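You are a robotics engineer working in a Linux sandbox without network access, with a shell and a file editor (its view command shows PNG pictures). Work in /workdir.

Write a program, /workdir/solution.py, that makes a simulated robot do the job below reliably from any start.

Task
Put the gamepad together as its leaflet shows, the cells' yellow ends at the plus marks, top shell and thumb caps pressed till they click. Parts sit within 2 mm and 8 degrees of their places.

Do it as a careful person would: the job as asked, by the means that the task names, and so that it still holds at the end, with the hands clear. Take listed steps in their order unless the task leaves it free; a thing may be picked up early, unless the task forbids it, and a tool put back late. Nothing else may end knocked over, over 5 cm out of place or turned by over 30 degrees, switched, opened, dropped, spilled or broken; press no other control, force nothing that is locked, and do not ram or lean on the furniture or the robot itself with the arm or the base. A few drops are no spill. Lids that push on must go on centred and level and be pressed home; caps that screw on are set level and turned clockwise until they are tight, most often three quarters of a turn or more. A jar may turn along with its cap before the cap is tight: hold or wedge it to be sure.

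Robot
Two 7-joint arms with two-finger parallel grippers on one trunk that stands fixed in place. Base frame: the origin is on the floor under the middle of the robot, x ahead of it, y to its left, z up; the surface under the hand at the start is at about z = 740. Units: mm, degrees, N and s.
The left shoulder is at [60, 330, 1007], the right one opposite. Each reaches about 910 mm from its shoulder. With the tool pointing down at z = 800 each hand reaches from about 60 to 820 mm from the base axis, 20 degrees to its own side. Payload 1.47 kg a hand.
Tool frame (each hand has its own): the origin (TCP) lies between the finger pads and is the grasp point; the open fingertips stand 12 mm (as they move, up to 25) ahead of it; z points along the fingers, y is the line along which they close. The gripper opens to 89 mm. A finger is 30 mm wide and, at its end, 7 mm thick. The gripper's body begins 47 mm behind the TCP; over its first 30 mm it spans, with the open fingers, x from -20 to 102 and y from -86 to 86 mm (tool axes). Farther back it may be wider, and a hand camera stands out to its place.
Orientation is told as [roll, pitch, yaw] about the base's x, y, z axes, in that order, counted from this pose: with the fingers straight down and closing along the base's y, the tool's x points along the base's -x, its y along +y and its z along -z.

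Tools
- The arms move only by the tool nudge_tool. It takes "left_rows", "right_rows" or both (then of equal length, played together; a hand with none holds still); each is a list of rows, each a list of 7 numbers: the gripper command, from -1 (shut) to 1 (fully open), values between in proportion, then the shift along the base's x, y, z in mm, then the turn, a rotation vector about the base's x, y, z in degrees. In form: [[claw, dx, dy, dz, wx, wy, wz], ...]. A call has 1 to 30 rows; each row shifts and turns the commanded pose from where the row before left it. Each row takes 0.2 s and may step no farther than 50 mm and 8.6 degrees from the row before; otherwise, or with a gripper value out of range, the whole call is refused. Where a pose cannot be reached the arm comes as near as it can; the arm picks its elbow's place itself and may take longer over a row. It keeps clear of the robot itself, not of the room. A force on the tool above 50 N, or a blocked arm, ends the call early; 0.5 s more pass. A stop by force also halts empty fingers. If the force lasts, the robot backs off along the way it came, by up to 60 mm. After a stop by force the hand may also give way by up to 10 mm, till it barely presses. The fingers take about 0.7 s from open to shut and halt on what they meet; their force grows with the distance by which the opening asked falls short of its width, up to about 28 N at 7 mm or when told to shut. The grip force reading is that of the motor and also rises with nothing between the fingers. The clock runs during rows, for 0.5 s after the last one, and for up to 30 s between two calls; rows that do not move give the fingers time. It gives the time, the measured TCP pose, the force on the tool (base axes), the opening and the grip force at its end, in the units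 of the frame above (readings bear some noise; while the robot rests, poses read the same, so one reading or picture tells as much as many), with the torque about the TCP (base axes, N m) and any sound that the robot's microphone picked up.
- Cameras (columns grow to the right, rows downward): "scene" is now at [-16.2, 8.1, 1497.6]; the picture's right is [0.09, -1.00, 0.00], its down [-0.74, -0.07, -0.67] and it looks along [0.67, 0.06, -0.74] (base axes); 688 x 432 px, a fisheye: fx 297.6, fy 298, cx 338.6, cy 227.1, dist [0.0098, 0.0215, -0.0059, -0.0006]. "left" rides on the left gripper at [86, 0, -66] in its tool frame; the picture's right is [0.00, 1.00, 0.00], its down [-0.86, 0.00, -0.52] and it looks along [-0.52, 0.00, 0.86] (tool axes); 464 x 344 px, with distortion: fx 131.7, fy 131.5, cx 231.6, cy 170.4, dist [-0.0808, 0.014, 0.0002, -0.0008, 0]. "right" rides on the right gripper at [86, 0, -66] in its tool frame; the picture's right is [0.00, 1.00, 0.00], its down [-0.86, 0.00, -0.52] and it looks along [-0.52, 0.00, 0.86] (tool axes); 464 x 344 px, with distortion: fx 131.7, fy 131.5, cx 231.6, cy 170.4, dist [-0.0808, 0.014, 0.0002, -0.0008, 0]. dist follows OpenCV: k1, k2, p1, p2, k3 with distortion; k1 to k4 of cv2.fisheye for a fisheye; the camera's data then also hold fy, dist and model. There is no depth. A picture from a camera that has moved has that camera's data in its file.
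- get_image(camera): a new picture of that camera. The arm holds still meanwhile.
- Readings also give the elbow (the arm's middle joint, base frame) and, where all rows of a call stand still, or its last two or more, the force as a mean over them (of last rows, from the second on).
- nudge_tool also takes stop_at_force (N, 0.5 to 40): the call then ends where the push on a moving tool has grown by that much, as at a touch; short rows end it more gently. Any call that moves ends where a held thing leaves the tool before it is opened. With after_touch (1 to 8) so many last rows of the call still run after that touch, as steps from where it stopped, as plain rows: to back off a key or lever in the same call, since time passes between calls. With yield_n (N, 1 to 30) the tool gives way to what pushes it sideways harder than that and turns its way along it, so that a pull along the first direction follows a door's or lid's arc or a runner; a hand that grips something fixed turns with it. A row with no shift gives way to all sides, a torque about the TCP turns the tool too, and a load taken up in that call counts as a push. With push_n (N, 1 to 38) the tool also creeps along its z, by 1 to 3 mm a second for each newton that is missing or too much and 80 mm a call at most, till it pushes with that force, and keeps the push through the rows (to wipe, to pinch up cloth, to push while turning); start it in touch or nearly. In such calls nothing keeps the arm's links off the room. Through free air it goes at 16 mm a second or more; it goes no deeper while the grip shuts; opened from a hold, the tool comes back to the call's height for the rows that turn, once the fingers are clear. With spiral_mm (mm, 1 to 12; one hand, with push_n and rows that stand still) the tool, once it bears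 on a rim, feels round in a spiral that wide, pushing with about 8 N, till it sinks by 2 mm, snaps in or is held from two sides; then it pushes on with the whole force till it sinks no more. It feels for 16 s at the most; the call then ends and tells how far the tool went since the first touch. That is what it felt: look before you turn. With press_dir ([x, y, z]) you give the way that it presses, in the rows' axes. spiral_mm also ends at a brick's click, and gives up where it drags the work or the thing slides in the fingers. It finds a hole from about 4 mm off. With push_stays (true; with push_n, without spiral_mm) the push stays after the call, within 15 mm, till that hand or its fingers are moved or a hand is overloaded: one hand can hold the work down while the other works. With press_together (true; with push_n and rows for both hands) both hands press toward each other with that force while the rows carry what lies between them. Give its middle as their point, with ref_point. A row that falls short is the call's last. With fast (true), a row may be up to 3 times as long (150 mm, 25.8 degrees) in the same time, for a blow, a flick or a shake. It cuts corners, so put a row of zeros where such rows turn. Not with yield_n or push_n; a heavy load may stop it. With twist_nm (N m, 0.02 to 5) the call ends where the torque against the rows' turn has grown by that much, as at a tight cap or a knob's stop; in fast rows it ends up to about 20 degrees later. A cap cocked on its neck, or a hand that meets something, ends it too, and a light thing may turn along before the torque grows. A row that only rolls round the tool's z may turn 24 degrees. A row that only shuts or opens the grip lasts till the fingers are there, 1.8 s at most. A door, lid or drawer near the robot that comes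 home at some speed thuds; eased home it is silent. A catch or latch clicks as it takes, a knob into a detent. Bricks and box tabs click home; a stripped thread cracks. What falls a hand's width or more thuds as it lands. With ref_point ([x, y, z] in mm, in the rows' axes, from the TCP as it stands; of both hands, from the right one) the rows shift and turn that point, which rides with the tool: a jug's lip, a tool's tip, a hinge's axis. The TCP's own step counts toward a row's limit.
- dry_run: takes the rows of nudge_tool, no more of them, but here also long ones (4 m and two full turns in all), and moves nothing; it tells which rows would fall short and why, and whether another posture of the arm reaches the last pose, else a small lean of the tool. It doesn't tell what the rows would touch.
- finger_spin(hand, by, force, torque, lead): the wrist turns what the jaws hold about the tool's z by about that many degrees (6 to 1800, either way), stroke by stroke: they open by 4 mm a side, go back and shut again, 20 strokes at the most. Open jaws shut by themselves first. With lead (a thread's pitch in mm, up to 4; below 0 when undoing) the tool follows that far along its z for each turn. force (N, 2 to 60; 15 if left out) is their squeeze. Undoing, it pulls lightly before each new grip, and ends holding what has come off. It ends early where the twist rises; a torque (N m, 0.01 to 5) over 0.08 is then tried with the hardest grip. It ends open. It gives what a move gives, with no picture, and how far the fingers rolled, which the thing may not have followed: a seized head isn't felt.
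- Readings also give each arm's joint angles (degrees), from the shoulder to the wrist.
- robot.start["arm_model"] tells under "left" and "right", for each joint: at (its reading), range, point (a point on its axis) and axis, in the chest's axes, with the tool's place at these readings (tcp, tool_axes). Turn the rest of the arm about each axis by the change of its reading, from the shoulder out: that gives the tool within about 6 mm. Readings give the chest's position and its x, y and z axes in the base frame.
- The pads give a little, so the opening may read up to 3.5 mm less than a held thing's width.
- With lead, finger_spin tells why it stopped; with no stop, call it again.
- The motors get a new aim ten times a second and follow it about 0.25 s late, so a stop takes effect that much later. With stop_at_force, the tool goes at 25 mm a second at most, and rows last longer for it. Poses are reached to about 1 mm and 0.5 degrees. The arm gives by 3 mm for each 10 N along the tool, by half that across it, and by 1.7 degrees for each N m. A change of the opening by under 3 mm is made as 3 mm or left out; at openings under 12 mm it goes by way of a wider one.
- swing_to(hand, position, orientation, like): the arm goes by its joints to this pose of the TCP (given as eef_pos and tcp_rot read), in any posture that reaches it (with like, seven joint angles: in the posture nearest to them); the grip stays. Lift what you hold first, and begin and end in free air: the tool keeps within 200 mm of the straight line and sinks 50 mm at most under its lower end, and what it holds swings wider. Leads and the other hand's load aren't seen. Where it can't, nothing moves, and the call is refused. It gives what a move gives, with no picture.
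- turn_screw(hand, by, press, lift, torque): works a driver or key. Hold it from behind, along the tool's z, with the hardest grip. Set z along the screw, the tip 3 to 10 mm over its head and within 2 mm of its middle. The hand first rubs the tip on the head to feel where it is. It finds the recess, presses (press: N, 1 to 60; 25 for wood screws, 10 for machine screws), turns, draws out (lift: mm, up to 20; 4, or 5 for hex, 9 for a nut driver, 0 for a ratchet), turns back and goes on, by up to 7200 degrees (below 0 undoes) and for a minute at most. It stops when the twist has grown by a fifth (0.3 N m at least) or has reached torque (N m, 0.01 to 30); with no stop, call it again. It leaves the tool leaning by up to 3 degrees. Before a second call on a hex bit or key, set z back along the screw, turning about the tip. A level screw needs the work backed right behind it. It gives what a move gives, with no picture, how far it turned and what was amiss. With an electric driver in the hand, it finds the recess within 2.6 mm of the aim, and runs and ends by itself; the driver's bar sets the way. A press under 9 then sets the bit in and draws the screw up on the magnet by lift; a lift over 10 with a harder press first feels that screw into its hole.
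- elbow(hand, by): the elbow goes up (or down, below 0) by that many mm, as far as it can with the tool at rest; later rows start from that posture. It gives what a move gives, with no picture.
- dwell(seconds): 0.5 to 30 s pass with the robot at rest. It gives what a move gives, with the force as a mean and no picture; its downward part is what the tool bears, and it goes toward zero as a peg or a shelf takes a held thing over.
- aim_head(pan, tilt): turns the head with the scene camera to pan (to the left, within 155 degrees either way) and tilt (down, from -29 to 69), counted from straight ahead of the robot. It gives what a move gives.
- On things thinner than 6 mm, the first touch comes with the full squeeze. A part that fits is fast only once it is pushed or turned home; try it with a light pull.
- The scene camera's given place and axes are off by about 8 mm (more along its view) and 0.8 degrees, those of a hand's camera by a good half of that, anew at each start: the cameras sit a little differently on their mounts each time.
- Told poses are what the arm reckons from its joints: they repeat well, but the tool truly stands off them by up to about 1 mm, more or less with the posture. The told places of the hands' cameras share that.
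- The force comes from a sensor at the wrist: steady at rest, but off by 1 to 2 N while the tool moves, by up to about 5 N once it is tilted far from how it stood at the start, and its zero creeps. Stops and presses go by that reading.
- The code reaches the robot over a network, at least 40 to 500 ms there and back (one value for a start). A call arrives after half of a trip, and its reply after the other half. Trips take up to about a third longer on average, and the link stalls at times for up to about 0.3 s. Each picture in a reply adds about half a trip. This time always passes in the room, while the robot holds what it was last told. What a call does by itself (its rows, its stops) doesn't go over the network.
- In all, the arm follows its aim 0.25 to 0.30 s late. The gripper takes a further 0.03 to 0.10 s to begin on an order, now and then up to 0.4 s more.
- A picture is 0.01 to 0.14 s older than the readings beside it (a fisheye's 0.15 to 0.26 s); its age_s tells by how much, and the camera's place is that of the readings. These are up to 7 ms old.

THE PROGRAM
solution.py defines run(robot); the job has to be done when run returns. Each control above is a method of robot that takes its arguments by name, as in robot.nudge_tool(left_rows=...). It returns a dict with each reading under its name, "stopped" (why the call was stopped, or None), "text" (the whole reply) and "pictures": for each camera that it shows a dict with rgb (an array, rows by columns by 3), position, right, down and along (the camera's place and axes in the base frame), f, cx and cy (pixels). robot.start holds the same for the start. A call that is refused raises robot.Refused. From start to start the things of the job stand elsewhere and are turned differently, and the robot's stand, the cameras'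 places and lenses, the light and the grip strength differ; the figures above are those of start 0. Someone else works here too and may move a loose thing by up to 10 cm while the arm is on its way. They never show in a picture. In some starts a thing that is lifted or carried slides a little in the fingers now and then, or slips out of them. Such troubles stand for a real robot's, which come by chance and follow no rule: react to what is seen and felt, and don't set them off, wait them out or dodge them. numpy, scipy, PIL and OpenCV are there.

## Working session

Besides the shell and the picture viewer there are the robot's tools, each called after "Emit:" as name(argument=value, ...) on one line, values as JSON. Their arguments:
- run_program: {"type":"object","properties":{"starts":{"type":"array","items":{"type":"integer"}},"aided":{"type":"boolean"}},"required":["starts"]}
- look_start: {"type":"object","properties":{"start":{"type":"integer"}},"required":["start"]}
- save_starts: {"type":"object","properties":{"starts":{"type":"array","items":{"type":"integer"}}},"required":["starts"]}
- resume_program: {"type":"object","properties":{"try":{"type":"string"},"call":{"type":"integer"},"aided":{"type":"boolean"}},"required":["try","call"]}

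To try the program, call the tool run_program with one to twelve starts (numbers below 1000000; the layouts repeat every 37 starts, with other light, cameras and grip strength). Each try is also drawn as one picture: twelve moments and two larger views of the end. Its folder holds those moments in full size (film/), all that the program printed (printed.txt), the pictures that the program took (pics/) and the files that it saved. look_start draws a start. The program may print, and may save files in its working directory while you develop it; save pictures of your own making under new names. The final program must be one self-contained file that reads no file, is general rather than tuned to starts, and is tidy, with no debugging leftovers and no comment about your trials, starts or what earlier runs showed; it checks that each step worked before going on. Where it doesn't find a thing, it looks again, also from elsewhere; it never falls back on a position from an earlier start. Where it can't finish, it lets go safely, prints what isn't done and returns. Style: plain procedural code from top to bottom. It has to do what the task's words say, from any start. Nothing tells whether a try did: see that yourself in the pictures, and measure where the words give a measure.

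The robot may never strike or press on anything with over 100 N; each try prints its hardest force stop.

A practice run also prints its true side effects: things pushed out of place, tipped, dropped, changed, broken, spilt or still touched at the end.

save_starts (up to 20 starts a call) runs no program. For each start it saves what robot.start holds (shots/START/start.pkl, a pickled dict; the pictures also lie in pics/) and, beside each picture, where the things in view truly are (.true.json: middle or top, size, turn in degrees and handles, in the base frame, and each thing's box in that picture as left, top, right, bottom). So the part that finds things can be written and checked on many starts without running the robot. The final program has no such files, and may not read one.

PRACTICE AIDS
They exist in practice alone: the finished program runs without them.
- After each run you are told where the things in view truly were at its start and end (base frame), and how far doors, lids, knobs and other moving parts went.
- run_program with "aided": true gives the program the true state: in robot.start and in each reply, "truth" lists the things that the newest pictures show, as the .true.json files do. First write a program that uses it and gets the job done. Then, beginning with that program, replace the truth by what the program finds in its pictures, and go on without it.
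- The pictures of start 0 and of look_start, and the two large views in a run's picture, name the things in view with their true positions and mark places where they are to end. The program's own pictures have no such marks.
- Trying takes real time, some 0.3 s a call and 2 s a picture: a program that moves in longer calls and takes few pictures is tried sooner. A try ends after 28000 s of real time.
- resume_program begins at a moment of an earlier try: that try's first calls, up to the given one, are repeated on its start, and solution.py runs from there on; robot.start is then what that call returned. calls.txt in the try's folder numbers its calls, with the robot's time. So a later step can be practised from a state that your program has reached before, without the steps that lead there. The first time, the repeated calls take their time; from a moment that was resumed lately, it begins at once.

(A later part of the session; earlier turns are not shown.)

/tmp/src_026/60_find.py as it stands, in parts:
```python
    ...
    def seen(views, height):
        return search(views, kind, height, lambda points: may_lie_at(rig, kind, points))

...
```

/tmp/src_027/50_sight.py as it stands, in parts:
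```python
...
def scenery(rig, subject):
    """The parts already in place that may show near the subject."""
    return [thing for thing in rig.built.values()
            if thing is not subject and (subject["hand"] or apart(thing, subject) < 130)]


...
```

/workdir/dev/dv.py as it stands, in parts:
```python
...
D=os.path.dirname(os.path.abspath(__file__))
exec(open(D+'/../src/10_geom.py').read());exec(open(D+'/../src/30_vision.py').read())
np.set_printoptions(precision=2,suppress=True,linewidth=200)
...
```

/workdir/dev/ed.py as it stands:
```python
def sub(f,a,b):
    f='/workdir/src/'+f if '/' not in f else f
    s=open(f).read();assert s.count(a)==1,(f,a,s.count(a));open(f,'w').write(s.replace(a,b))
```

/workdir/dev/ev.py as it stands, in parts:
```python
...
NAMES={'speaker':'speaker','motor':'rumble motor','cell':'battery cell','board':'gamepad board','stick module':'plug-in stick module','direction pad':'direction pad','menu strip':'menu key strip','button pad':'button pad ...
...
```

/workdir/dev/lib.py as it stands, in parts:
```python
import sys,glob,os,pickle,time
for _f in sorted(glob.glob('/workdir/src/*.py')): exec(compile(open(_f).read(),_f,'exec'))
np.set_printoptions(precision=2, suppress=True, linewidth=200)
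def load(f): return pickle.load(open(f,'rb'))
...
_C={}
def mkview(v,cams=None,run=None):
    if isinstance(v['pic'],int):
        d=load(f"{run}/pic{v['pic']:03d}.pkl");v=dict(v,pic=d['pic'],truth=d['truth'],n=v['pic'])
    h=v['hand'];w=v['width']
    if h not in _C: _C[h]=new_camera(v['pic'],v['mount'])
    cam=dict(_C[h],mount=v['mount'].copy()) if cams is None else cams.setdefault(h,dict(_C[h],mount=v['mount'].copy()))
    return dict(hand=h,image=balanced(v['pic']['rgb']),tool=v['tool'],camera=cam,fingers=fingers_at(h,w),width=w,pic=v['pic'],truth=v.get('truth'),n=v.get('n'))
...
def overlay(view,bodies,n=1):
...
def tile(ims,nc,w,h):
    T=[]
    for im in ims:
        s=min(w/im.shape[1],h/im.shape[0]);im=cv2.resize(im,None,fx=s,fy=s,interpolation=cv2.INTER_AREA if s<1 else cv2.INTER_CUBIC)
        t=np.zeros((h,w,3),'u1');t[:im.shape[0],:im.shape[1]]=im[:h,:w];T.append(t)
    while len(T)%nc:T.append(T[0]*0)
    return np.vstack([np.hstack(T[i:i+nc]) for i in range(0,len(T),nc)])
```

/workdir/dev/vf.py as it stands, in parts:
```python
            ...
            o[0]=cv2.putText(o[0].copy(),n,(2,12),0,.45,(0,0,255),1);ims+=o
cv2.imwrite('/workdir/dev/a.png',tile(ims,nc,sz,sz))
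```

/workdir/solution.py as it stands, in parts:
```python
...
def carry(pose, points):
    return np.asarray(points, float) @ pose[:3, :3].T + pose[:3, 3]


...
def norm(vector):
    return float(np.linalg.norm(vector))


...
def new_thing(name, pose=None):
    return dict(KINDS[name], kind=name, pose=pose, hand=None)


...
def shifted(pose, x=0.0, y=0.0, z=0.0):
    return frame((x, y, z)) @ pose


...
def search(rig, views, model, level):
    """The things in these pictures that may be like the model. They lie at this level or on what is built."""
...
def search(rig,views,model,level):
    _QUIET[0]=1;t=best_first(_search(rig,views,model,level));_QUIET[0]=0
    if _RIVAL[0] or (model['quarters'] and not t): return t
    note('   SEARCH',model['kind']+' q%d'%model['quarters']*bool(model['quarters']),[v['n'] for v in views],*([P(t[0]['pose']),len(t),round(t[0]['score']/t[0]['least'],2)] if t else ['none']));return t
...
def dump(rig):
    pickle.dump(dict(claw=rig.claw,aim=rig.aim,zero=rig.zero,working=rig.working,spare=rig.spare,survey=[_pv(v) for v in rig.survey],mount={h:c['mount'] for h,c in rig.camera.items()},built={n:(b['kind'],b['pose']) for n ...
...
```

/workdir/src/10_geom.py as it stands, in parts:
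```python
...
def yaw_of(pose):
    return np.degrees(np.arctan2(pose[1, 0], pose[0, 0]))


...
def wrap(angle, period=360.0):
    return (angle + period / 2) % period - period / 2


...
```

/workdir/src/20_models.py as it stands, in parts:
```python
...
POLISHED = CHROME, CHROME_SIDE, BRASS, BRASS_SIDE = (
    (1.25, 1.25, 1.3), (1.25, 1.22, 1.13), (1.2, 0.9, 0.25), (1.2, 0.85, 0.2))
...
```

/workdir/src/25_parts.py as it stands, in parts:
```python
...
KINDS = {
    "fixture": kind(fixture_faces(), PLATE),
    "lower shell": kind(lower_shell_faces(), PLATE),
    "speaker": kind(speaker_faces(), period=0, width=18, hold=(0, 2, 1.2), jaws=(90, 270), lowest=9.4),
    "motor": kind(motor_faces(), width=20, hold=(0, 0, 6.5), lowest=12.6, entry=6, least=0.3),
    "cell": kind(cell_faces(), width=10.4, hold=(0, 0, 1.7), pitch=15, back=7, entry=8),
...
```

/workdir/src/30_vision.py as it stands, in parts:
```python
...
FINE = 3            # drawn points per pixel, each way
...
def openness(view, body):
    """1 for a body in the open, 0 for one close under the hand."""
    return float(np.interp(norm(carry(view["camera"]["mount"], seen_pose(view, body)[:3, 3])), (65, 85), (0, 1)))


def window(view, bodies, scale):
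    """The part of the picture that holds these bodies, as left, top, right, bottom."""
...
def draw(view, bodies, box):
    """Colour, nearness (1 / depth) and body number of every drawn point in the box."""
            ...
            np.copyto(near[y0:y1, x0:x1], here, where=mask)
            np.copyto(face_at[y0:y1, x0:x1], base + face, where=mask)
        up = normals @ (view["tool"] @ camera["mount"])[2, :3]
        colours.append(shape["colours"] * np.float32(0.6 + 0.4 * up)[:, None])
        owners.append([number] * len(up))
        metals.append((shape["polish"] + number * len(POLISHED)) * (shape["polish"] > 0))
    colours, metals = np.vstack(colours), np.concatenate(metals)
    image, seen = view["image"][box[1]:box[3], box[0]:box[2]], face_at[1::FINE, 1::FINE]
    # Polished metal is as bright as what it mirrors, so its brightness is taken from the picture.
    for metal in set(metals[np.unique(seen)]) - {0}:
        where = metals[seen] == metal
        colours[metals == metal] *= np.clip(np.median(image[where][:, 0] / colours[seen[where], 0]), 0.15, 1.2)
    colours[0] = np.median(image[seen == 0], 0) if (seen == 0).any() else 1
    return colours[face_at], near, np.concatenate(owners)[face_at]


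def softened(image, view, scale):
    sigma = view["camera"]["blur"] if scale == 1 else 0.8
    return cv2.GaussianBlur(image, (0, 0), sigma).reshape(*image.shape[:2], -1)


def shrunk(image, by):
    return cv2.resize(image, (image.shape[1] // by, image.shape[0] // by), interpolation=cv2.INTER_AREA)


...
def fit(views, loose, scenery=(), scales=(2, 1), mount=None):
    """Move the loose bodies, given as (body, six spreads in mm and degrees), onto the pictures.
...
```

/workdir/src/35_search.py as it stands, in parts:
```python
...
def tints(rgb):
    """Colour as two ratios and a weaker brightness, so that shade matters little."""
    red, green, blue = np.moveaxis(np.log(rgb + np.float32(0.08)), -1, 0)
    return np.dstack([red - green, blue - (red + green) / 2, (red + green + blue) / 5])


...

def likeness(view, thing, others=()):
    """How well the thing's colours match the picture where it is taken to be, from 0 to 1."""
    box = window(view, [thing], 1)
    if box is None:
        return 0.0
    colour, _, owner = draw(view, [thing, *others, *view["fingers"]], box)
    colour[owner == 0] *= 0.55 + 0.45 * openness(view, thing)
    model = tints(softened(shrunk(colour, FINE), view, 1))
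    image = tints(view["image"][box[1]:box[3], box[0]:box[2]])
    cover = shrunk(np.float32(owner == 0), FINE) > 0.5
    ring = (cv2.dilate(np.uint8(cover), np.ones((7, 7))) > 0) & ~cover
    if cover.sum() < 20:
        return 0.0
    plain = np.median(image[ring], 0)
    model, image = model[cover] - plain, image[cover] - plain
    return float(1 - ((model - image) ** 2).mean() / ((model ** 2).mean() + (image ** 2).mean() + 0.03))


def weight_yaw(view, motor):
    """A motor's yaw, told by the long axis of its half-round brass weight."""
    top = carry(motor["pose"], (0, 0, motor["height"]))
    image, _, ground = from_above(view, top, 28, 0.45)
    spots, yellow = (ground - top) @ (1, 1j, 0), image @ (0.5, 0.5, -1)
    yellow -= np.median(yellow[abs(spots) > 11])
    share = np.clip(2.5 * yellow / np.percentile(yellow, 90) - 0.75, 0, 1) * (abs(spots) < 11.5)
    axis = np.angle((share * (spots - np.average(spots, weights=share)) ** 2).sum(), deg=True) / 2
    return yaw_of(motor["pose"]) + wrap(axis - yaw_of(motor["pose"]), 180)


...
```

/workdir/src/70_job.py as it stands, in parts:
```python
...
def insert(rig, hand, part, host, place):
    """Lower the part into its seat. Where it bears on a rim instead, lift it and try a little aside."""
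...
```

```bash
cd /workdir && cat > build.py <<'E'
import sys,glob,re
parts=[f for f in sorted(glob.glob('/workdir/src/*.py'))]+['/workdir/dev/'+a+'.py' for a in sys.argv[1:]]
text='\n\n\n'.join(open(f).read().strip('\n') for f in parts)+'\n'
text=re.sub(r'\n{4,}','\n\n\n',text)
if not sys.argv[1:]: text=re.sub(r'\n +note\(.*','',text)
open('/workdir/solution.py','w').write(text)
import py_compile;py_compile.compile('/workdir/solution.py',doraise=True)
E
python3 build.py && grep -c note solution.py; cat > dev/bm.py <<'E'
# usage: bm.py collect kind runs... -> stores candidate poses ; bm.py score kind : rescoring with the present code
from lib import *
import lib,re
from ev import NAMES
def rig_at(run,n):
    S=[f for f in sorted(glob.glob(run+'/state*.pkl')) if int(f[-7:-4])<=n] or sorted(glob.glob(run+'/state*.pkl'))[:1]
    s=load(S[-1]);return SimpleNamespace(built={k:new_thing(kd,p) for k,(kd,p) in s['built'].items()}),s
def view_at(run,n,s):
    d=load(f'{run}/pic{n:03d}.pkl');v=dict(d['view'],pic=d['pic'],truth=d['truth'],n=n)
    v['mount']=s['mount'][v['hand']]
    if n<25: v['tool']=shifted(v['tool'],z=-s['zero'][v['hand']])
    return mkview(v)
def truths(run):
    T=[]
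    for f in sorted(glob.glob(run+'/pic*.pkl')):
        T.append((int(f[-7:-4]),load(f)['truth'] or []))
    return T
if __name__=='__main__':
  kd=sys.argv[2]
  if sys.argv[1]=='collect':
    out=[]
    for run in [r for a in sys.argv[3:] for r in sorted(glob.glob(f'/workdir/runs/{a}*'))]:
        lib._C.clear();T=truths(run);log=open(run+'/log.txt').read()
        ns=sorted({int(x) for m in re.findall(r'SEARCH [a-z ]+(?:q\d )?\[([\d, ]+)\]',log) for x in m.split(',')})
        for n in [n for n in ns if n<200]:
            rig,s=rig_at(run,n);v=view_at(run,n,s);model=new_thing(kd)
            for th in search(rig,[v],model,model['level']):
                c=carry(th['pose'],(0,0,th['height']/2))
                near=sorted([(norm(t['centre'][:2]-c[:2])+abs(m-n)*.01,t['name'],t['yaw'],t['tilt']) for m,L in T if abs(m-n)<30 for t in L if t['size'][0]<80 or t['name']==NAMES[kd]])
                out.append(dict(run=run,n=n,pose=th['pose'],score=th['score'],near=near[0]))
    pickle.dump(out,open(f'/tmp/bm_{kd}.pkl','wb'));print(len(out))
E
cd dev && export OMP_NUM_THREADS=1 OPENBLAS_NUM_THREADS=1 && time python3 bm.py collect motor 026 027 028
```

```text
0
1660
real	6m24.538s
user	6m21.652s
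sys	0m0.670s
```

```bash
cd /workdir/dev && cat > bm2.py <<'E'
from bm import *
kd=sys.argv[1];C=load(f'/tmp/bm_{kd}.pkl')
def label(c):
    d,name,yaw,tilt=c['near']
    if name==NAMES[kd] and d<4 and tilt<5: return 'true' if abs(wrap(yaw_of(c['pose'])-yaw,KINDS[kd]['period'] or 1e-3))<25 else 'turned'
    if name==NAMES[kd] and d<14: return 'off'
    return name if d<32 else 'nothing'
if __name__=='__main__':
  R={};last=None
  for c in C:
    if c['run']!=last: lib._C.clear();last=c['run'];vn=None
    if vn!=c['n']: rig,s=rig_at(c['run'],c['n']);v=view_at(c['run'],c['n'],s);vn=c['n']
    eye=(v['tool']@v['camera']['mount'])[:3,3]
    c['close']=eye[2]-c['pose'][2,3]<150 and norm(eye[:2]-c['pose'][:2,3])<45
    R.setdefault((c['close'],label(c)),[]).append(c['score'])
  pickle.dump(C,open(f'/tmp/bm_{kd}.pkl','wb'))
  for k in sorted(R): print(k,len(R[k]),np.percentile(R[k],(0,10,50,90,100)).round(2))
E
export OMP_NUM_THREADS=1 OPENBLAS_NUM_THREADS=1; python3 bm2.py motor
```

```text
(np.False_, 'battery cell') 520 [0.18 0.21 0.3  0.47 0.6 ]
(np.False_, 'button pad') 62 [0.18 0.19 0.27 0.45 0.57]
(False, 'nothing') 53 [0.18 0.21 0.25 0.49 0.66]
(np.False_, 'off') 155 [0.19 0.3  0.42 0.62 0.72]
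(False, 'red thumb cap') 6 [0.18 0.18 0.22 0.34 0.41]
(False, 'rumble motor') 6 [0.22 0.23 0.29 0.4  0.45]
(np.False_, 'speaker') 15 [0.19 0.2  0.25 0.29 0.3 ]
(np.False_, 'true') 128 [0.35 0.47 0.69 0.78 0.8 ]
(np.False_, 'turned') 35 [0.2  0.29 0.43 0.56 0.75]
(np.False_, 'yellow plug') 90 [0.24 0.46 0.58 0.67 0.71]
(True, 'battery cell') 257 [0.18 0.21 0.25 0.3  0.36]
(True, 'off') 107 [0.18 0.21 0.32 0.44 0.67]
(True, 'rumble motor') 3 [0.24 0.26 0.33 0.35 0.35]
(True, 'speaker') 10 [0.19 0.19 0.44 0.58 0.59]
(True, 'true') 112 [0.19 0.3  0.63 0.77 0.8 ]
(True, 'turned') 18 [0.19 0.2  0.31 0.42 0.5 ]
(True, 'yellow plug') 83 [0.24 0.29 0.39 0.55 0.61]
```

```bash
cd /workdir/dev && cat > bm3.py <<'E'
# usage: bm3.py kind close(0/1) label:n(+ best / - worst) ...
from bm2 import *
ims=[]
for a in sys.argv[3:]:
    lab,n=a.split(':');n=int(n)
    L=sorted([c for c in C if c['close']==int(sys.argv[2]) and label(c)==lab],key=lambda c:-c['score']*np.sign(n));seen=set()
    for c in L:
        key=(c['run'],round(c['pose'][0,3]/15),round(c['pose'][1,3]/15))
        if key in seen: continue
        seen.add(key);lib._C.clear();rig,s=rig_at(c['run'],c['n']);v=view_at(c['run'],c['n'],s);th=new_thing(kd,c['pose'])
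        o=overlay(v,[th]+scenery(rig,th));print(lab,c['run'][-11:],c['n'],round(c['score'],2),round(likeness(v,th,scenery(rig,th)),2),c['near']);ims+=o
        if len(seen)>=abs(n): break
cv2.imwrite('a.png',tile(ims,8,170,170))
E
export OMP_NUM_THREADS=1 OPENBLAS_NUM_THREADS=1; python3 bm3.py motor 1 true:-8 true:4 'yellow plug:3' off:4 speaker:1 turned:2 'battery cell:2'
```

```text
true 028_start12 161 0.19 0.61 (0.3622217620156825, 'rumble motor', -103.0, 0)
true 027_start62 140 0.26 0.62 (0.6634816186419656, 'rumble motor', -97.0, 0)
true /028_start9 181 0.28 0.73 (2.5093477559634976, 'rumble motor', -87.0, 0)
true /027_start5 72 0.32 0.69 (0.5290161605168179, 'rumble motor', -115.0, 0)
true 027_start62 189 0.32 0.71 (0.4255646397839715, 'rumble motor', -97.0, 0)
true /027_start5 53 0.37 0.71 (0.5275622468752226, 'rumble motor', -115.0, 0)
true 026_start62 117 0.37 0.87 (0.3128590884044188, 'rumble motor', -80.0, 0)
true /028_start8 99 0.38 0.73 (0.24476064714519594, 'rumble motor', -72.0, 0)
true 026_start62 155 0.8 0.95 (1.112737950738169, 'rumble motor', -80.0, 0)
true 026_start54 93 0.77 0.97 (0.4500965389580424, 'rumble motor', -93.0, 0)
true /028_start8 53 0.76 0.94 (0.09936773370512471, 'rumble motor', -72.0, 0)
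true /028_start8 144 0.76 0.96 (0.5204083224529708, 'rumble motor', -69.0, 0)
yellow plug 028_start11 158 0.61 0.95 (5.369155711577061, 'yellow plug', -2.0, 90)
yellow plug 028_start11 98 0.56 0.94 (4.567305089242387, 'yellow plug', -180.0, 90)
yellow plug 028_start11 180 0.54 0.95 (5.24146229606738, 'yellow plug', -2.0, 90)
off /028_start9 153 0.67 0.96 (2.729333472850581, 'rumble motor', -86.0, 19)
off /028_start8 128 0.52 0.92 (0.8150580961044518, 'rumble motor', -79.0, 13)
off /028_start8 136 0.46 0.87 (6.710644151390908, 'rumble motor', -69.0, 0)
off /028_start8 184 0.45 0.86 (6.781370118652304, 'rumble motor', -79.0, 13)
speaker 028_start14 65 0.59 0.91 (3.999137231256257, 'speaker', 174.0, 94)
turned 026_start62 147 0.5 0.82 (1.0344149463006527, 'rumble motor', -80.0, 0)
turned /028_start8 120 0.41 0.86 (2.045573840528504, 'rumble motor', -69.0, 0)
battery cell /028_start9 155 0.36 0.88 (18.36873655177151, 'battery cell', -74.0, 0)
battery cell 028_start12 129 0.34 0.81 (15.952747330470256, 'battery cell', -92.0, 0)
```

View /workdir/dev/a.png

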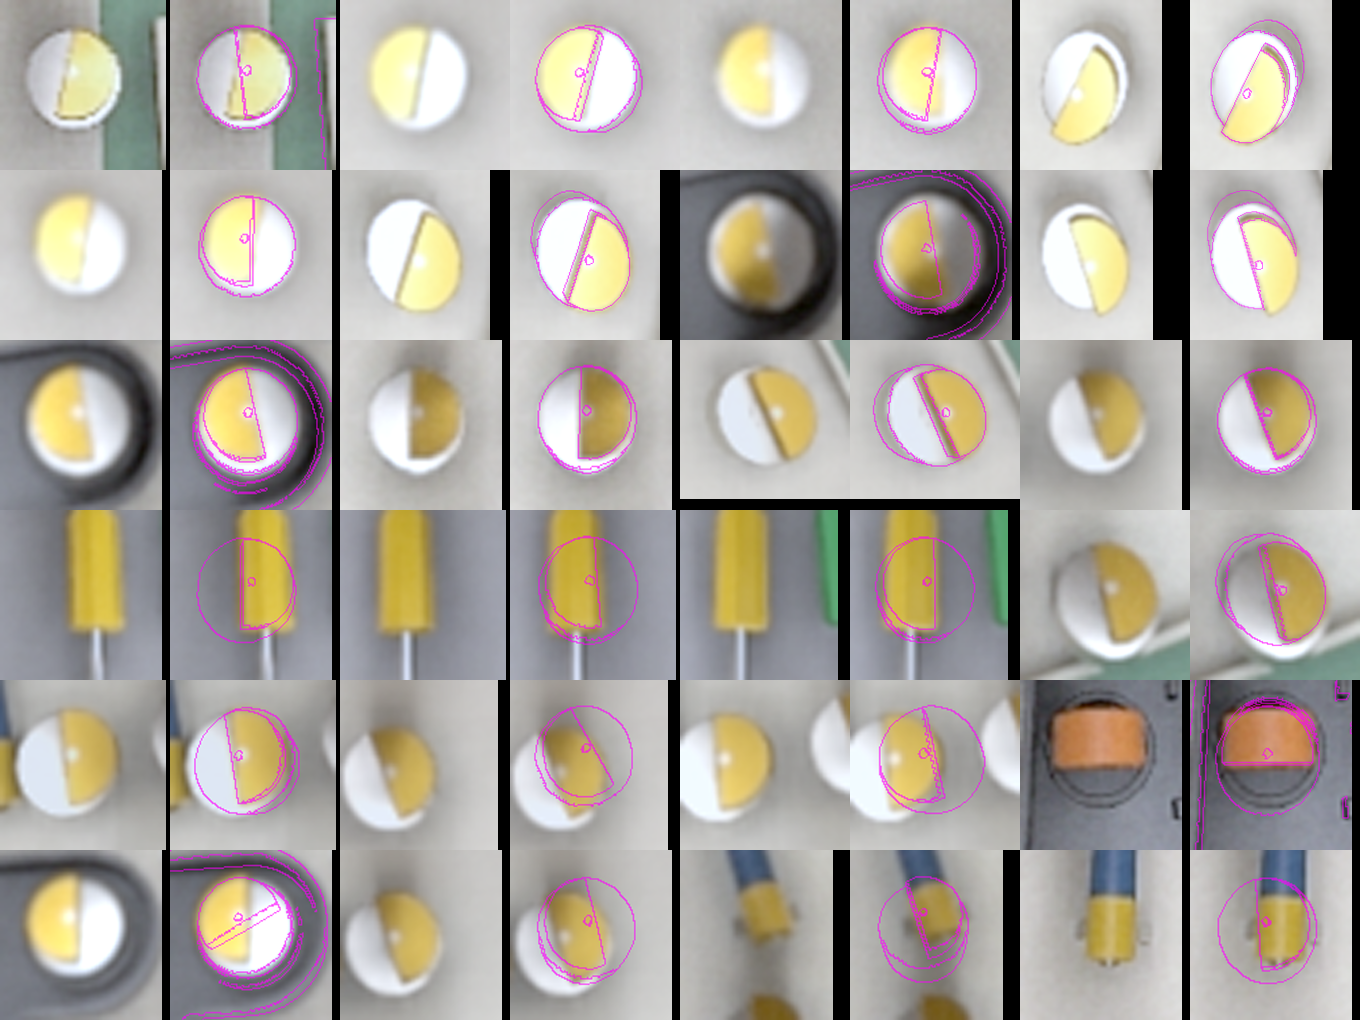

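```bash
cd /workdir/dev && cat > bm4.py <<'E'
# rescoring experiment
from bm2 import *
rng=np.random.default_rng(0)
def pickset():
    out=[]
    for close in (True,False):
        for lab in {label(c) for c in C}:
            L=sorted([c for c in C if c['close']==close and label(c)==lab],key=lambda c:-c['score'])
            out+=L if lab=='true' else L[:25]
    return sorted(out,key=lambda c:(c['run'],c['n']))
def prep():
    last=None;out=[]
    for c in pickset():
        if c['run']!=last: lib._C.clear();last=c['run'];vn=None
        if vn!=c['n']: rig,s=rig_at(c['run'],c['n']);v=view_at(c['run'],c['n'],s);vn=c['n']
        yield c,v,rig
if __name__=='__main__':
  R={}
  for c,v,rig in prep():
    th=new_thing(kd,c['pose'].copy());S=scenery(rig,th)
    a=fit([v],[(th,(6,6,0,0,0,12))],S);l=likeness(v,th,S)
    c=dict(c,near=(c['near'][0]+0*norm(th['pose'][:2,3]-c['pose'][:2,3]),*c['near'][1:]),pose=th['pose'])
    R.setdefault((bool(c['close']),label(c)),[]).append((a,l,a*max(l,0)**2))
  for k in sorted(R):
    A=np.array(R[k]);q=(0,10,50) if k[1]=='true' else (50,90,100)
    print(f'{str(k):28}',len(A),*[np.percentile(A[:,i],q).round(2) for i in range(3)])
E
python3 - <<'E'
import sys;sys.path.insert(0,'/workdir/dev')
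from ed import sub
sub('30_vision.py','''    # Polished metal is as bright as what it mirrors, so its brightness is taken from the picture.
    for metal in set(metals[np.unique(seen)]) - {0}:
        where = metals[seen] == metal
        colours[metals == metal] *= np.clip(np.median(image[where][:, 0] / colours[seen[where], 0]), 0.15, 1.2)
''','''    # Polished metal is as bright as what it mirrors, and pale where it glares: both are taken from the picture.
    for metal in set(metals[np.unique(seen)]) - {0}:
        where = metals[seen] == metal
        ratio = np.median(image[where] / colours[seen[where]], 0)
        darkest = 0.15 + 0.3 * openness(view, bodies[(metal - 1) // len(POLISHED)])
        gain = np.clip(ratio[0], darkest, 1.2)
        colours[metals == metal] *= np.clip(ratio, gain, gain * np.array([1, 1.25, 2.5])) if (metal - 1) % 4 > 1 else gain
''')
sub('35_search.py','''    plain = np.median(image[ring], 0)
    model, image = model[cover] - plain, image[cover] - plain
    return float(1 - ((model - image) ** 2).mean() / ((model ** 2).mean() + (image ** 2).mean() + 0.03))
''','''    plain = np.median(image[ring], 0)
    outer = (cv2.dilate(np.uint8(cover), np.ones((9, 9))) > 0) & ~cover
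    spill = (((model - image)[outer][:, :2] - np.median((model - image)[outer][:, :2], 0)) ** 2).sum() / cover.sum() / 3
    model, image = model[cover] - plain, image[cover] - plain
    return float(1 - (((model - image) ** 2).mean() + spill) / ((model ** 2).mean() + (image ** 2).mean() + 0.03))
''')
E
export OMP_NUM_THREADS=1 OPENBLAS_NUM_THREADS=1; time python3 bm4.py motor
```

```text
(False, 'battery cell')      25 [0.7  0.75 0.78] [0.78 0.85 0.85] [0.42 0.53 0.54]
(False, 'button pad')        25 [0.63 0.71 0.77] [0.6  0.83 0.95] [0.21 0.47 0.66]
(False, 'nothing')           25 [0.6  0.75 0.84] [0.79 0.83 0.84] [0.32 0.52 0.53]
(False, 'off')               25 [0.76 0.83 0.84] [0.93 0.96 0.96] [0.65 0.75 0.77]
(False, 'red thumb cap')     6 [0.71 0.78 0.83] [0.57 0.6  0.61] [0.24 0.27 0.27]
(False, 'rumble motor')      6 [0.55 0.62 0.66] [0.67 0.76 0.83] [0.24 0.35 0.45]
(False, 'speaker')           15 [0.54 0.59 0.63] [0.65 0.79 0.8 ] [0.22 0.26 0.3 ]
(False, 'true')              132 [0.47 0.76 0.84] [0.72 0.93 0.96] [0.39 0.67 0.77]
(False, 'turned')            21 [0.63 0.78 0.81] [0.88 0.9  0.91] [0.51 0.58 0.64]
(False, 'yellow plug')       25 [0.79 0.83 0.84] [0.83 0.84 0.85] [0.54 0.58 0.58]
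(True, 'battery cell')       25 [0.53 0.58 0.59] [0.71 0.82 0.84] [0.27 0.32 0.33]
(True, 'off')                25 [0.59 0.61 0.73] [0.88 0.92 0.97] [0.45 0.48 0.7 ]
(True, 'rumble motor')       3 [0.49 0.49 0.49] [0.74 0.75 0.76] [0.27 0.28 0.28]
(True, 'speaker')            10 [0.46 0.48 0.49] [0.82 0.83 0.85] [0.31 0.32 0.33]
(True, 'true')               116 [0.58 0.68 0.8 ] [0.79 0.93 0.96] [0.38 0.59 0.73]
(True, 'turned')             14 [0.62 0.83 0.84] [0.84 0.91 0.92] [0.39 0.66 0.71]
(True, 'yellow plug')        25 [0.59 0.64 0.66] [0.8  0.82 0.82] [0.38 0.42 0.44]
real	0m32.098s
user	0m31.941s
sys	0m0.143s
```

```bash
cd /workdir/dev && cat > bm5.py <<'E'
from bm4 import *
def chroma(view,thing,others):
    box = window(view, [thing], 1)
    colour, _, owner = draw(view, [thing, *others, *view["fingers"]], box)
    model = tints(softened(shrunk(colour, FINE), view, 1))
    image = tints(view["image"][box[1]:box[3], box[0]:box[2]])
    cover = shrunk(np.float32(owner == 0), FINE) > 0.5
    out=[]
    for k in (7,11,15):
        outer = (cv2.dilate(np.uint8(cover), cv2.getStructuringElement(2,(k,k))) > 0)
        m,i=model[outer][:,:2],image[outer][:,:2];m=m-m.mean(0);i=i-i.mean(0)
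        out.append((m*i).sum()/np.sqrt((m*m).sum()*(i*i).sum()+1e-9))
    return out
R={};ims=[]
for c,v,rig in prep():
    th=new_thing(kd,c['pose'].copy());S=scenery(rig,th)
    a=fit([v],[(th,(6,6,0,0,0,12))],S);l=likeness(v,th,S)
    c=dict(c,pose=th['pose']);ch=chroma(v,th,S)
    R.setdefault((bool(c['close']),label(c)),[]).append((a,l,*ch))
    if label(c)=='true' and (a*l*l<(.55 if c['close'] else .5) or ch[1]<.75): print(c['run'][-11:],c['n'],c['close'],np.round([a,l,*ch],2),round(wrap(yaw_of(th['pose'])-c['near'][2])));ims+=overlay(v,[th]+S)
for k in sorted(R):
    A=np.array(R[k]);q=(0,10,50) if k[1]=='true' else (50,90,100)
    print(f'{str(k):28}',len(A),*[np.percentile(A[:,i],q).round(2) for i in range(5)])
cv2.imwrite('a.png',tile(ims,8,170,170))
E
export OMP_NUM_THREADS=1 OPENBLAS_NUM_THREADS=1; time python3 bm5.py motor
```

```text
028_start12 159 False [0.56 0.88 0.92 0.9  0.89] 3
028_start12 159 False [0.56 0.88 0.92 0.9  0.89] 4
028_start12 161 True [0.72 0.87 0.81 0.78 0.75] -2
028_start12 161 True [0.71 0.86 0.8  0.77 0.74] -5
028_start12 161 True [0.69 0.84 0.75 0.73 0.7 ] 2
028_start12 163 False [0.47 0.91 0.95 0.94 0.93] 1
028_start12 165 False [0.59 0.87 0.93 0.9  0.88] 8
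028_start12 169 True [0.61 0.79 0.66 0.67 0.66] 3
028_start12 169 True [0.61 0.79 0.67 0.68 0.67] 5
028_start14 106 True [0.58 0.95 0.97 0.97 0.97] -1
/028_start8 157 False [0.77 0.74 0.72 0.67 0.64] 0
/028_start8 166 False [0.76 0.72 0.71 0.65 0.62] 1
(False, 'battery cell')      25 [0.7  0.75 0.78] [0.78 0.85 0.85] [0.81 0.85 0.88] [0.78 0.81 0.84] [0.75 0.79 0.8 ]
(False, 'button pad')        25 [0.63 0.71 0.77] [0.6  0.83 0.95] [0.58 0.84 0.92] [0.56 0.83 0.92] [0.56 0.83 0.92]
(False, 'nothing')           25 [0.6  0.75 0.84] [0.79 0.83 0.84] [0.74 0.82 0.86] [0.72 0.83 0.86] [0.69 0.83 0.86]
(False, 'off')               25 [0.76 0.83 0.84] [0.93 0.96 0.96] [0.9  0.96 0.96] [0.89 0.96 0.97] [0.89 0.95 0.97]
(False, 'red thumb cap')     6 [0.71 0.78 0.83] [0.57 0.6  0.61] [0.49 0.55 0.59] [0.52 0.57 0.6 ] [0.53 0.58 0.6 ]
(False, 'rumble motor')      6 [0.55 0.62 0.66] [0.67 0.76 0.83] [0.59 0.75 0.81] [0.61 0.73 0.79] [0.61 0.72 0.77]
(False, 'speaker')           15 [0.54 0.59 0.63] [0.65 0.79 0.8 ] [0.66 0.75 0.86] [0.66 0.75 0.87] [0.67 0.76 0.87]
(False, 'true')              132 [0.47 0.76 0.84] [0.72 0.93 0.96] [0.71 0.93 0.96] [0.65 0.93 0.96] [0.62 0.91 0.96]
(False, 'turned')            21 [0.63 0.78 0.81] [0.88 0.9  0.91] [0.77 0.86 0.87] [0.79 0.86 0.87] [0.78 0.86 0.87]
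(False, 'yellow plug')       25 [0.79 0.83 0.84] [0.83 0.84 0.85] [0.88 0.89 0.9 ] [0.88 0.89 0.9 ] [0.88 0.89 0.9 ]
(True, 'battery cell')       25 [0.53 0.58 0.59] [0.71 0.82 0.84] [0.68 0.76 0.8 ] [0.69 0.76 0.8 ] [0.69 0.75 0.79]
(True, 'off')                25 [0.59 0.61 0.73] [0.88 0.92 0.97] [0.82 0.94 0.98] [0.83 0.88 0.98] [0.82 0.85 0.98]
(True, 'rumble motor')       3 [0.49 0.49 0.49] [0.74 0.75 0.76] [0.71 0.73 0.74] [0.71 0.71 0.71] [0.69 0.71 0.71]
(True, 'speaker')            10 [0.46 0.48 0.49] [0.82 0.83 0.85] [0.8  0.82 0.83] [0.81 0.84 0.85] [0.82 0.85 0.86]
(True, 'true')               116 [0.58 0.68 0.8 ] [0.79 0.93 0.96] [0.66 0.9  0.96] [0.67 0.91 0.96] [0.66 0.91 0.96]
(True, 'turned')             14 [0.62 0.83 0.84] [0.84 0.91 0.92] [0.73 0.81 0.84] [0.75 0.83 0.85] [0.77 0.84 0.86]
(True, 'yellow plug')        25 [0.59 0.64 0.66] [0.8  0.82 0.82] [0.83 0.84 0.85] [0.8  0.81 0.81] [0.77 0.78 0.79]
real	0m33.582s
user	0m33.436s
sys	0m0.163s
```

View /workdir/dev/a.png

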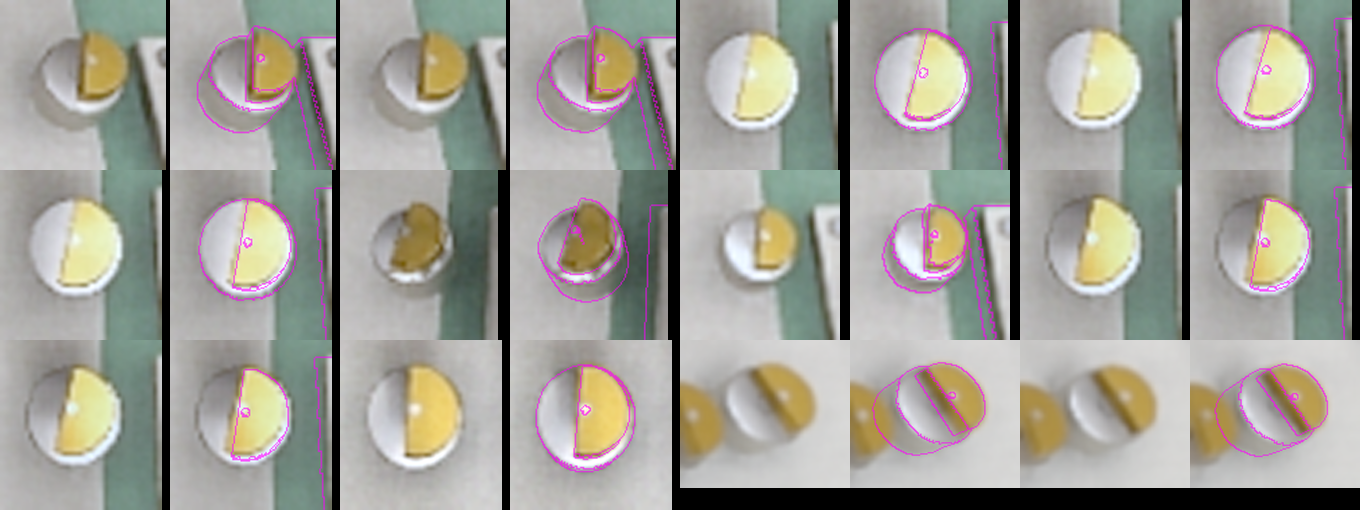

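```bash
cd /workdir/dev && python3 - <<'E'
import sys;sys.path.insert(0,'/workdir/dev')
from ed import sub
s=open('/workdir/src/35_search.py').read()
a=s.index('def likeness');b=s.index('def weight_yaw')
s=s[:a]+'''def likeness(view, thing, others=()):
    """How well the thing's colours match the picture, and end, where it is taken to be: from 0 to 1."""
    box = window(view, [thing], 1)
    if box is None:
        return 0.0
    colour, _, owner = draw(view, [thing, *others, *view["fingers"]], box)
    colour[owner == 0] *= 0.55 + 0.45 * openness(view, thing)
    model = tints(softened(shrunk(colour, FINE), view, 1))
    image = tints(view["image"][box[1]:box[3], box[0]:box[2]])
    cover = shrunk(np.float32(owner == 0), FINE) > 0.5
    ring = (cv2.dilate(np.uint8(cover), np.ones((9, 9))) > 0) & ~cover
    if cover.sum() < 20:
        return 0.0
    plain, beyond = np.median(image[ring], 0), (image - model)[ring][:, :2]
    model, image = model[cover] - plain, image[cover] - plain
    hue = model[:, :2].mean(0)
    spill = np.maximum((beyond - np.median(beyond, 0)) @ hue / (norm(hue) + 0.05), 0)
    miss = ((model - image) ** 2).sum() + 2 * (spill ** 2).sum()
    return float(1 - miss / ((model ** 2).sum() + (image ** 2).sum() + 0.03 * model.size))


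'''+s[b:]
open('/workdir/src/35_search.py','w').write(s)
E
export OMP_NUM_THREADS=1 OPENBLAS_NUM_THREADS=1; (python3 bm4.py motor > /tmp/o1.txt &
for k in speaker motor cell board 'stick module' ; do echo $k; python3 ev.py "$k" 026 027 028 | grep -E '^(nadir|hover|both|seat|held1)'; done ; wait; cat /tmp/o1.txt)
```

```text
speaker
nadir  21 mean [-0.11 -0.21 -0.27  0.    1.75  0.92] sd [0.47 0.46 0.   0.   0.08 0.01] min [1.5  0.88] maxyaw 0.0
hover  21 mean [ 0.13  0.07 -0.27  0.    1.24  0.84] sd [0.55 0.43 0.   0.   0.27 0.09] min [0.74 0.64] maxyaw 0.0
both   21 mean [-0.04  0.   -0.27  0.    1.33  0.84] sd [0.5  0.46 0.   0.   0.26 0.09] min [0.8  0.64] maxyaw 0.0
held1  14 mean [ 0.31 -0.1   0.15 -0.    0.48  0.69] sd [0.35 0.54 0.26 0.   0.13 0.06] min [0.31 0.62] maxyaw 0.0
seat   18 mean [ 0.32  0.01 -0.27  0.    1.09  0.83] sd [0.47 0.45 0.   0.   0.27 0.04] min [0.61 0.76] maxyaw 0.0
motor
nadir  26 mean [ 0.07 -0.21  0.1   0.22  2.3   0.96] sd [0.42 0.35 0.   1.33 0.25 0.01] min [1.72 0.95] maxyaw 2.5
hover  26 mean [-0.33  0.01  0.1  -0.88  1.79  0.85] sd [0.58 0.51 0.   2.28 0.15 0.02] min [1.49 0.8 ] maxyaw 5.2
both   26 mean [ 0.02 -0.09  0.1   0.03  1.74  0.84] sd [0.37 0.38 0.   1.27 0.16 0.02] min [1.36 0.79] maxyaw 3.0
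held1  18 mean [ 0.06  0.1  -0.22 -0.31  0.66  0.75] sd [0.6  0.34 0.69 2.42 0.23 0.03] min [0.3  0.71] maxyaw 6.8
seat   23 mean [-0.53 -0.22  0.1  -1.16  2.49  0.94] sd [1.81 0.58 0.   1.56 0.54 0.06] min [1.12 0.77] maxyaw 4.7
cell
nadir  16 mean [ 0.53 -0.26  0.11  0.11  1.75  0.94] sd [0.51 0.3  0.   0.43 0.05 0.01] min [1.67 0.93] maxyaw 1.0
hover  16 mean [ 0.69 -0.29  0.11  0.56  0.95  0.94] sd [0.58 0.41 0.   0.69 0.32 0.02] min [0.24 0.9 ] maxyaw 2.5
both   16 mean [ 0.54 -0.16  0.11  0.22  1.32  0.93] sd [0.51 0.37 0.   0.49 0.19 0.02] min [0.93 0.89] maxyaw 1.0
held1  19 mean [ 0.46 -0.29 -0.25  0.    0.13  0.66] sd [0.46 0.41 0.41 0.74 0.06 0.04] min [0.02 0.58] maxyaw 1.3
seat   13 mean [0.51 0.04 0.11 0.44 1.6  0.94] sd [0.39 0.35 0.   0.33 0.09 0.01] min [1.44 0.92] maxyaw 1.0
board
nadir  12 mean [ 0.36 -0.58  0.02 -0.13  1.9   0.64] sd [0.4  0.33 0.   0.4  0.33 0.05] min [1.11 0.51] maxyaw 0.8
hover  12 mean [ 0.04 -0.13  0.02 -0.22  3.45  0.83] sd [0.54 0.51 0.   0.41 0.29 0.03] min [2.94 0.75] maxyaw 0.9
both   12 mean [ 0.19 -0.24  0.02 -0.25  3.3   0.83] sd [0.49 0.51 0.   0.41 0.26 0.03] min [2.78 0.75] maxyaw 0.9
held1  6 mean [ 0.21 -0.29  0.45 -0.08  3.29  0.82] sd [0.57 0.54 0.28 0.22 0.59 0.07] min [2.06 0.67] maxyaw 0.5
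seat   36 mean [-0.53  0.34 -0.98  0.3   2.8   0.77] sd [0.76 0.64 0.   0.28 0.68 0.1 ] min [1.35 0.55] maxyaw 0.8
stick module
nadir  15 mean [ 0.21 -0.01 -0.65 -0.05  1.46  0.86] sd [0.52 0.33 0.   0.35 0.17 0.04] min [1.14 0.77] maxyaw 0.8
hover  15 mean [ 1.07 -0.23 -0.65 -0.31  1.6   0.89] sd [0.59 0.38 0.   0.58 0.08 0.02] min [1.39 0.82] maxyaw 1.6
both   15 mean [ 0.36 -0.07 -0.65 -0.    1.53  0.88] sd [0.52 0.34 0.   0.4  0.1  0.02] min [1.3  0.81] maxyaw 0.7
held1  13 mean [ 0.17 -0.39  0.02 -0.81  0.77  0.75] sd [0.57 0.46 1.05 1.14 0.15 0.05] min [0.46 0.62] maxyaw 2.1
seat   22 mean [ 0.14  0.12 -0.65 -0.33  1.03  0.84] sd [0.55 0.58 0.   0.77 0.1  0.04] min [0.87 0.76] maxyaw 1.7
(False, 'battery cell')      25 [0.7  0.75 0.78] [0.9  0.94 0.95] [0.56 0.65 0.69]
(False, 'button pad')        25 [0.63 0.71 0.77] [0.65 0.91 0.95] [0.28 0.51 0.66]
(False, 'nothing')           25 [0.6  0.75 0.84] [0.78 0.84 0.86] [0.32 0.46 0.54]
(False, 'off')               25 [0.76 0.83 0.84] [0.92 0.96 0.96] [0.65 0.76 0.77]
(False, 'red thumb cap')     6 [0.71 0.78 0.83] [0.58 0.63 0.67] [0.24 0.29 0.32]
(False, 'rumble motor')      6 [0.55 0.62 0.66] [0.69 0.83 0.9 ] [0.26 0.42 0.54]
(False, 'speaker')           15 [0.54 0.59 0.63] [0.65 0.78 0.79] [0.22 0.26 0.29]
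(False, 'true')              132 [0.47 0.76 0.84] [0.66 0.94 0.96] [0.33 0.67 0.77]
(False, 'turned')            21 [0.63 0.78 0.81] [0.88 0.91 0.92] [0.5  0.58 0.64]
(False, 'yellow plug')       25 [0.79 0.83 0.84] [0.8  0.81 0.82] [0.5  0.54 0.55]
(True, 'battery cell')       25 [0.53 0.58 0.59] [0.76 0.85 0.88] [0.32 0.35 0.37]
(True, 'off')                25 [0.59 0.61 0.73] [0.88 0.91 0.98] [0.46 0.48 0.7 ]
(True, 'rumble motor')       3 [0.49 0.49 0.49] [0.79 0.81 0.82] [0.31 0.32 0.33]
(True, 'speaker')            10 [0.46 0.48 0.49] [0.79 0.82 0.85] [0.28 0.32 0.33]
(True, 'true')               116 [0.58 0.68 0.8 ] [0.83 0.93 0.96] [0.42 0.59 0.73]
(True, 'turned')             14 [0.62 0.83 0.84] [0.85 0.9  0.92] [0.4  0.66 0.71]
(True, 'yellow plug')        25 [0.59 0.64 0.66] [0.71 0.73 0.74] [0.3  0.33 0.35]
```

```bash
cd /workdir/dev && export OMP_NUM_THREADS=1 OPENBLAS_NUM_THREADS=1; for k in 'direction pad' 'menu strip' 'button pad' 'top shell' 'thumb cap'; do echo $k; python3 ev.py "$k" 026 027 028 | grep -E '^(nadir|hover|both|seat|held1)'; done
```

```text
direction pad
nadir  7 mean [0.06 0.08 0.08 0.05 2.   0.96] sd [0.76 0.39 0.   0.38 0.06 0.01] min [1.91 0.95] maxyaw 0.7
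hover  7 mean [1.06 0.21 0.08 0.3  1.51 0.93] sd [0.44 0.55 0.   0.51 0.17 0.02] min [1.3 0.9] maxyaw 1.2
both   7 mean [0.   0.07 0.08 0.13 1.7  0.93] sd [0.36 0.79 0.   0.41 0.11 0.02] min [1.59 0.91] maxyaw 0.9
held1  6 mean [ 0.23  0.08 -0.45 -0.91  0.23  0.57] sd [0.47 0.52 0.44 0.62 0.07 0.06] min [0.14 0.47] maxyaw 1.6
seat   6 mean [ 0.43  0.32 -0.92 -0.37  1.38  0.92] sd [0.58 0.74 0.   0.43 0.22 0.03] min [1.04 0.86] maxyaw 1.0
menu strip
nadir  6 mean [ 0.44 -0.18 -0.7   0.33  1.84  0.95] sd [0.64 0.59 0.   0.35 0.08 0.01] min [1.68 0.95] maxyaw 0.8
hover  6 mean [ 0.79 -0.29 -0.7   0.27  1.5   0.94] sd [0.98 0.61 0.   0.67 0.1  0.01] min [1.33 0.93] maxyaw 1.6
both   6 mean [ 0.29 -0.29 -0.7   0.27  1.66  0.94] sd [0.75 0.58 0.   0.39 0.06 0.01] min [1.57 0.94] maxyaw 0.6
held1  5 mean [ 0.36  0.16 -1.2  -0.56  0.13  0.53] sd [0.65 0.52 0.73 0.4  0.05 0.04] min [0.03 0.46] maxyaw 1.0
seat   5 mean [ 0.35 -0.34 -0.7  -0.47  0.81  0.83] sd [0.54 0.76 0.   0.53 0.07 0.06] min [0.73 0.76] maxyaw 1.4
button pad
nadir  6 mean [ 0.17 -0.11 -0.77  0.55  1.32  0.89] sd [0.72 0.44 0.   0.36 0.11 0.02] min [1.14 0.86] maxyaw 1.3
hover  6 mean [ 0.99  0.17 -0.77 -0.56  0.8   0.93] sd [0.65 0.55 0.   0.38 0.16 0.01] min [0.53 0.91] maxyaw 1.2
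both   6 mean [ 0.28  0.09 -0.77  0.41  1.07  0.91] sd [0.41 0.69 0.   0.4  0.1  0.01] min [0.96 0.89] maxyaw 1.2
held1  6 mean [ 0.08  0.06 -0.38 -0.    0.37  0.77] sd [0.38 0.62 0.41 0.29 0.06 0.02] min [0.32 0.75] maxyaw 0.5
seat   3 mean [ 0.02  0.29 -0.77  0.13  1.05  0.89] sd [0.18 0.7  0.   0.36 0.08 0.01] min [0.95 0.87] maxyaw 0.5
top shell
nadir  6 mean [ 0.16 -0.22 -0.05 -0.03  2.07  0.98] sd [0.89 0.32 0.   0.3  0.01 0.  ] min [2.05 0.97] maxyaw 0.4
hover  6 mean [ 0.8   0.45 -0.05 -0.12  1.59  0.88] sd [0.23 0.24 0.   0.28 0.03 0.01] min [1.53 0.86] maxyaw 0.6
both   6 mean [ 0.77  0.5  -0.05 -0.07  1.62  0.88] sd [0.26 0.29 0.   0.28 0.04 0.01] min [1.57 0.86] maxyaw 0.4
held1  5 mean [ 1.11  0.18 -0.45  0.1   0.77  0.7 ] sd [0.79 0.49 0.37 0.36 0.06 0.02] min [0.68 0.68] maxyaw 0.7
seat   28 mean [ 0.13  0.12 -0.09 -0.08  1.63  0.93] sd [0.62 0.57 0.19 0.32 0.11 0.03] min [1.44 0.86] maxyaw 0.7
thumb cap
nadir  11 mean [ 0.22  0.15  0.3  -0.    2.05  0.99] sd [0.73 0.29 0.   0.   0.03 0.  ] min [1.99 0.98] maxyaw 0.0
hover  11 mean [ 0.89 -0.01  0.3  -0.    1.69  0.99] sd [0.4  0.35 0.   0.   0.11 0.01] min [1.55 0.97] maxyaw 0.0
both   11 mean [ 0.53  0.05  0.3  -0.    1.85  0.98] sd [0.54 0.27 0.   0.   0.08 0.01] min [1.74 0.97] maxyaw 0.0
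held1  12 mean [ 0.72  0.2  -0.11  0.    0.79  0.91] sd [0.7  0.47 0.86 0.   0.25 0.02] min [0.36 0.87] maxyaw 0.0
seat   10 mean [-0.01 -0.44  0.3   0.    1.66  0.96] sd [0.68 0.5  0.   0.   0.17 0.01] min [1.41 0.94] maxyaw 0.0
```

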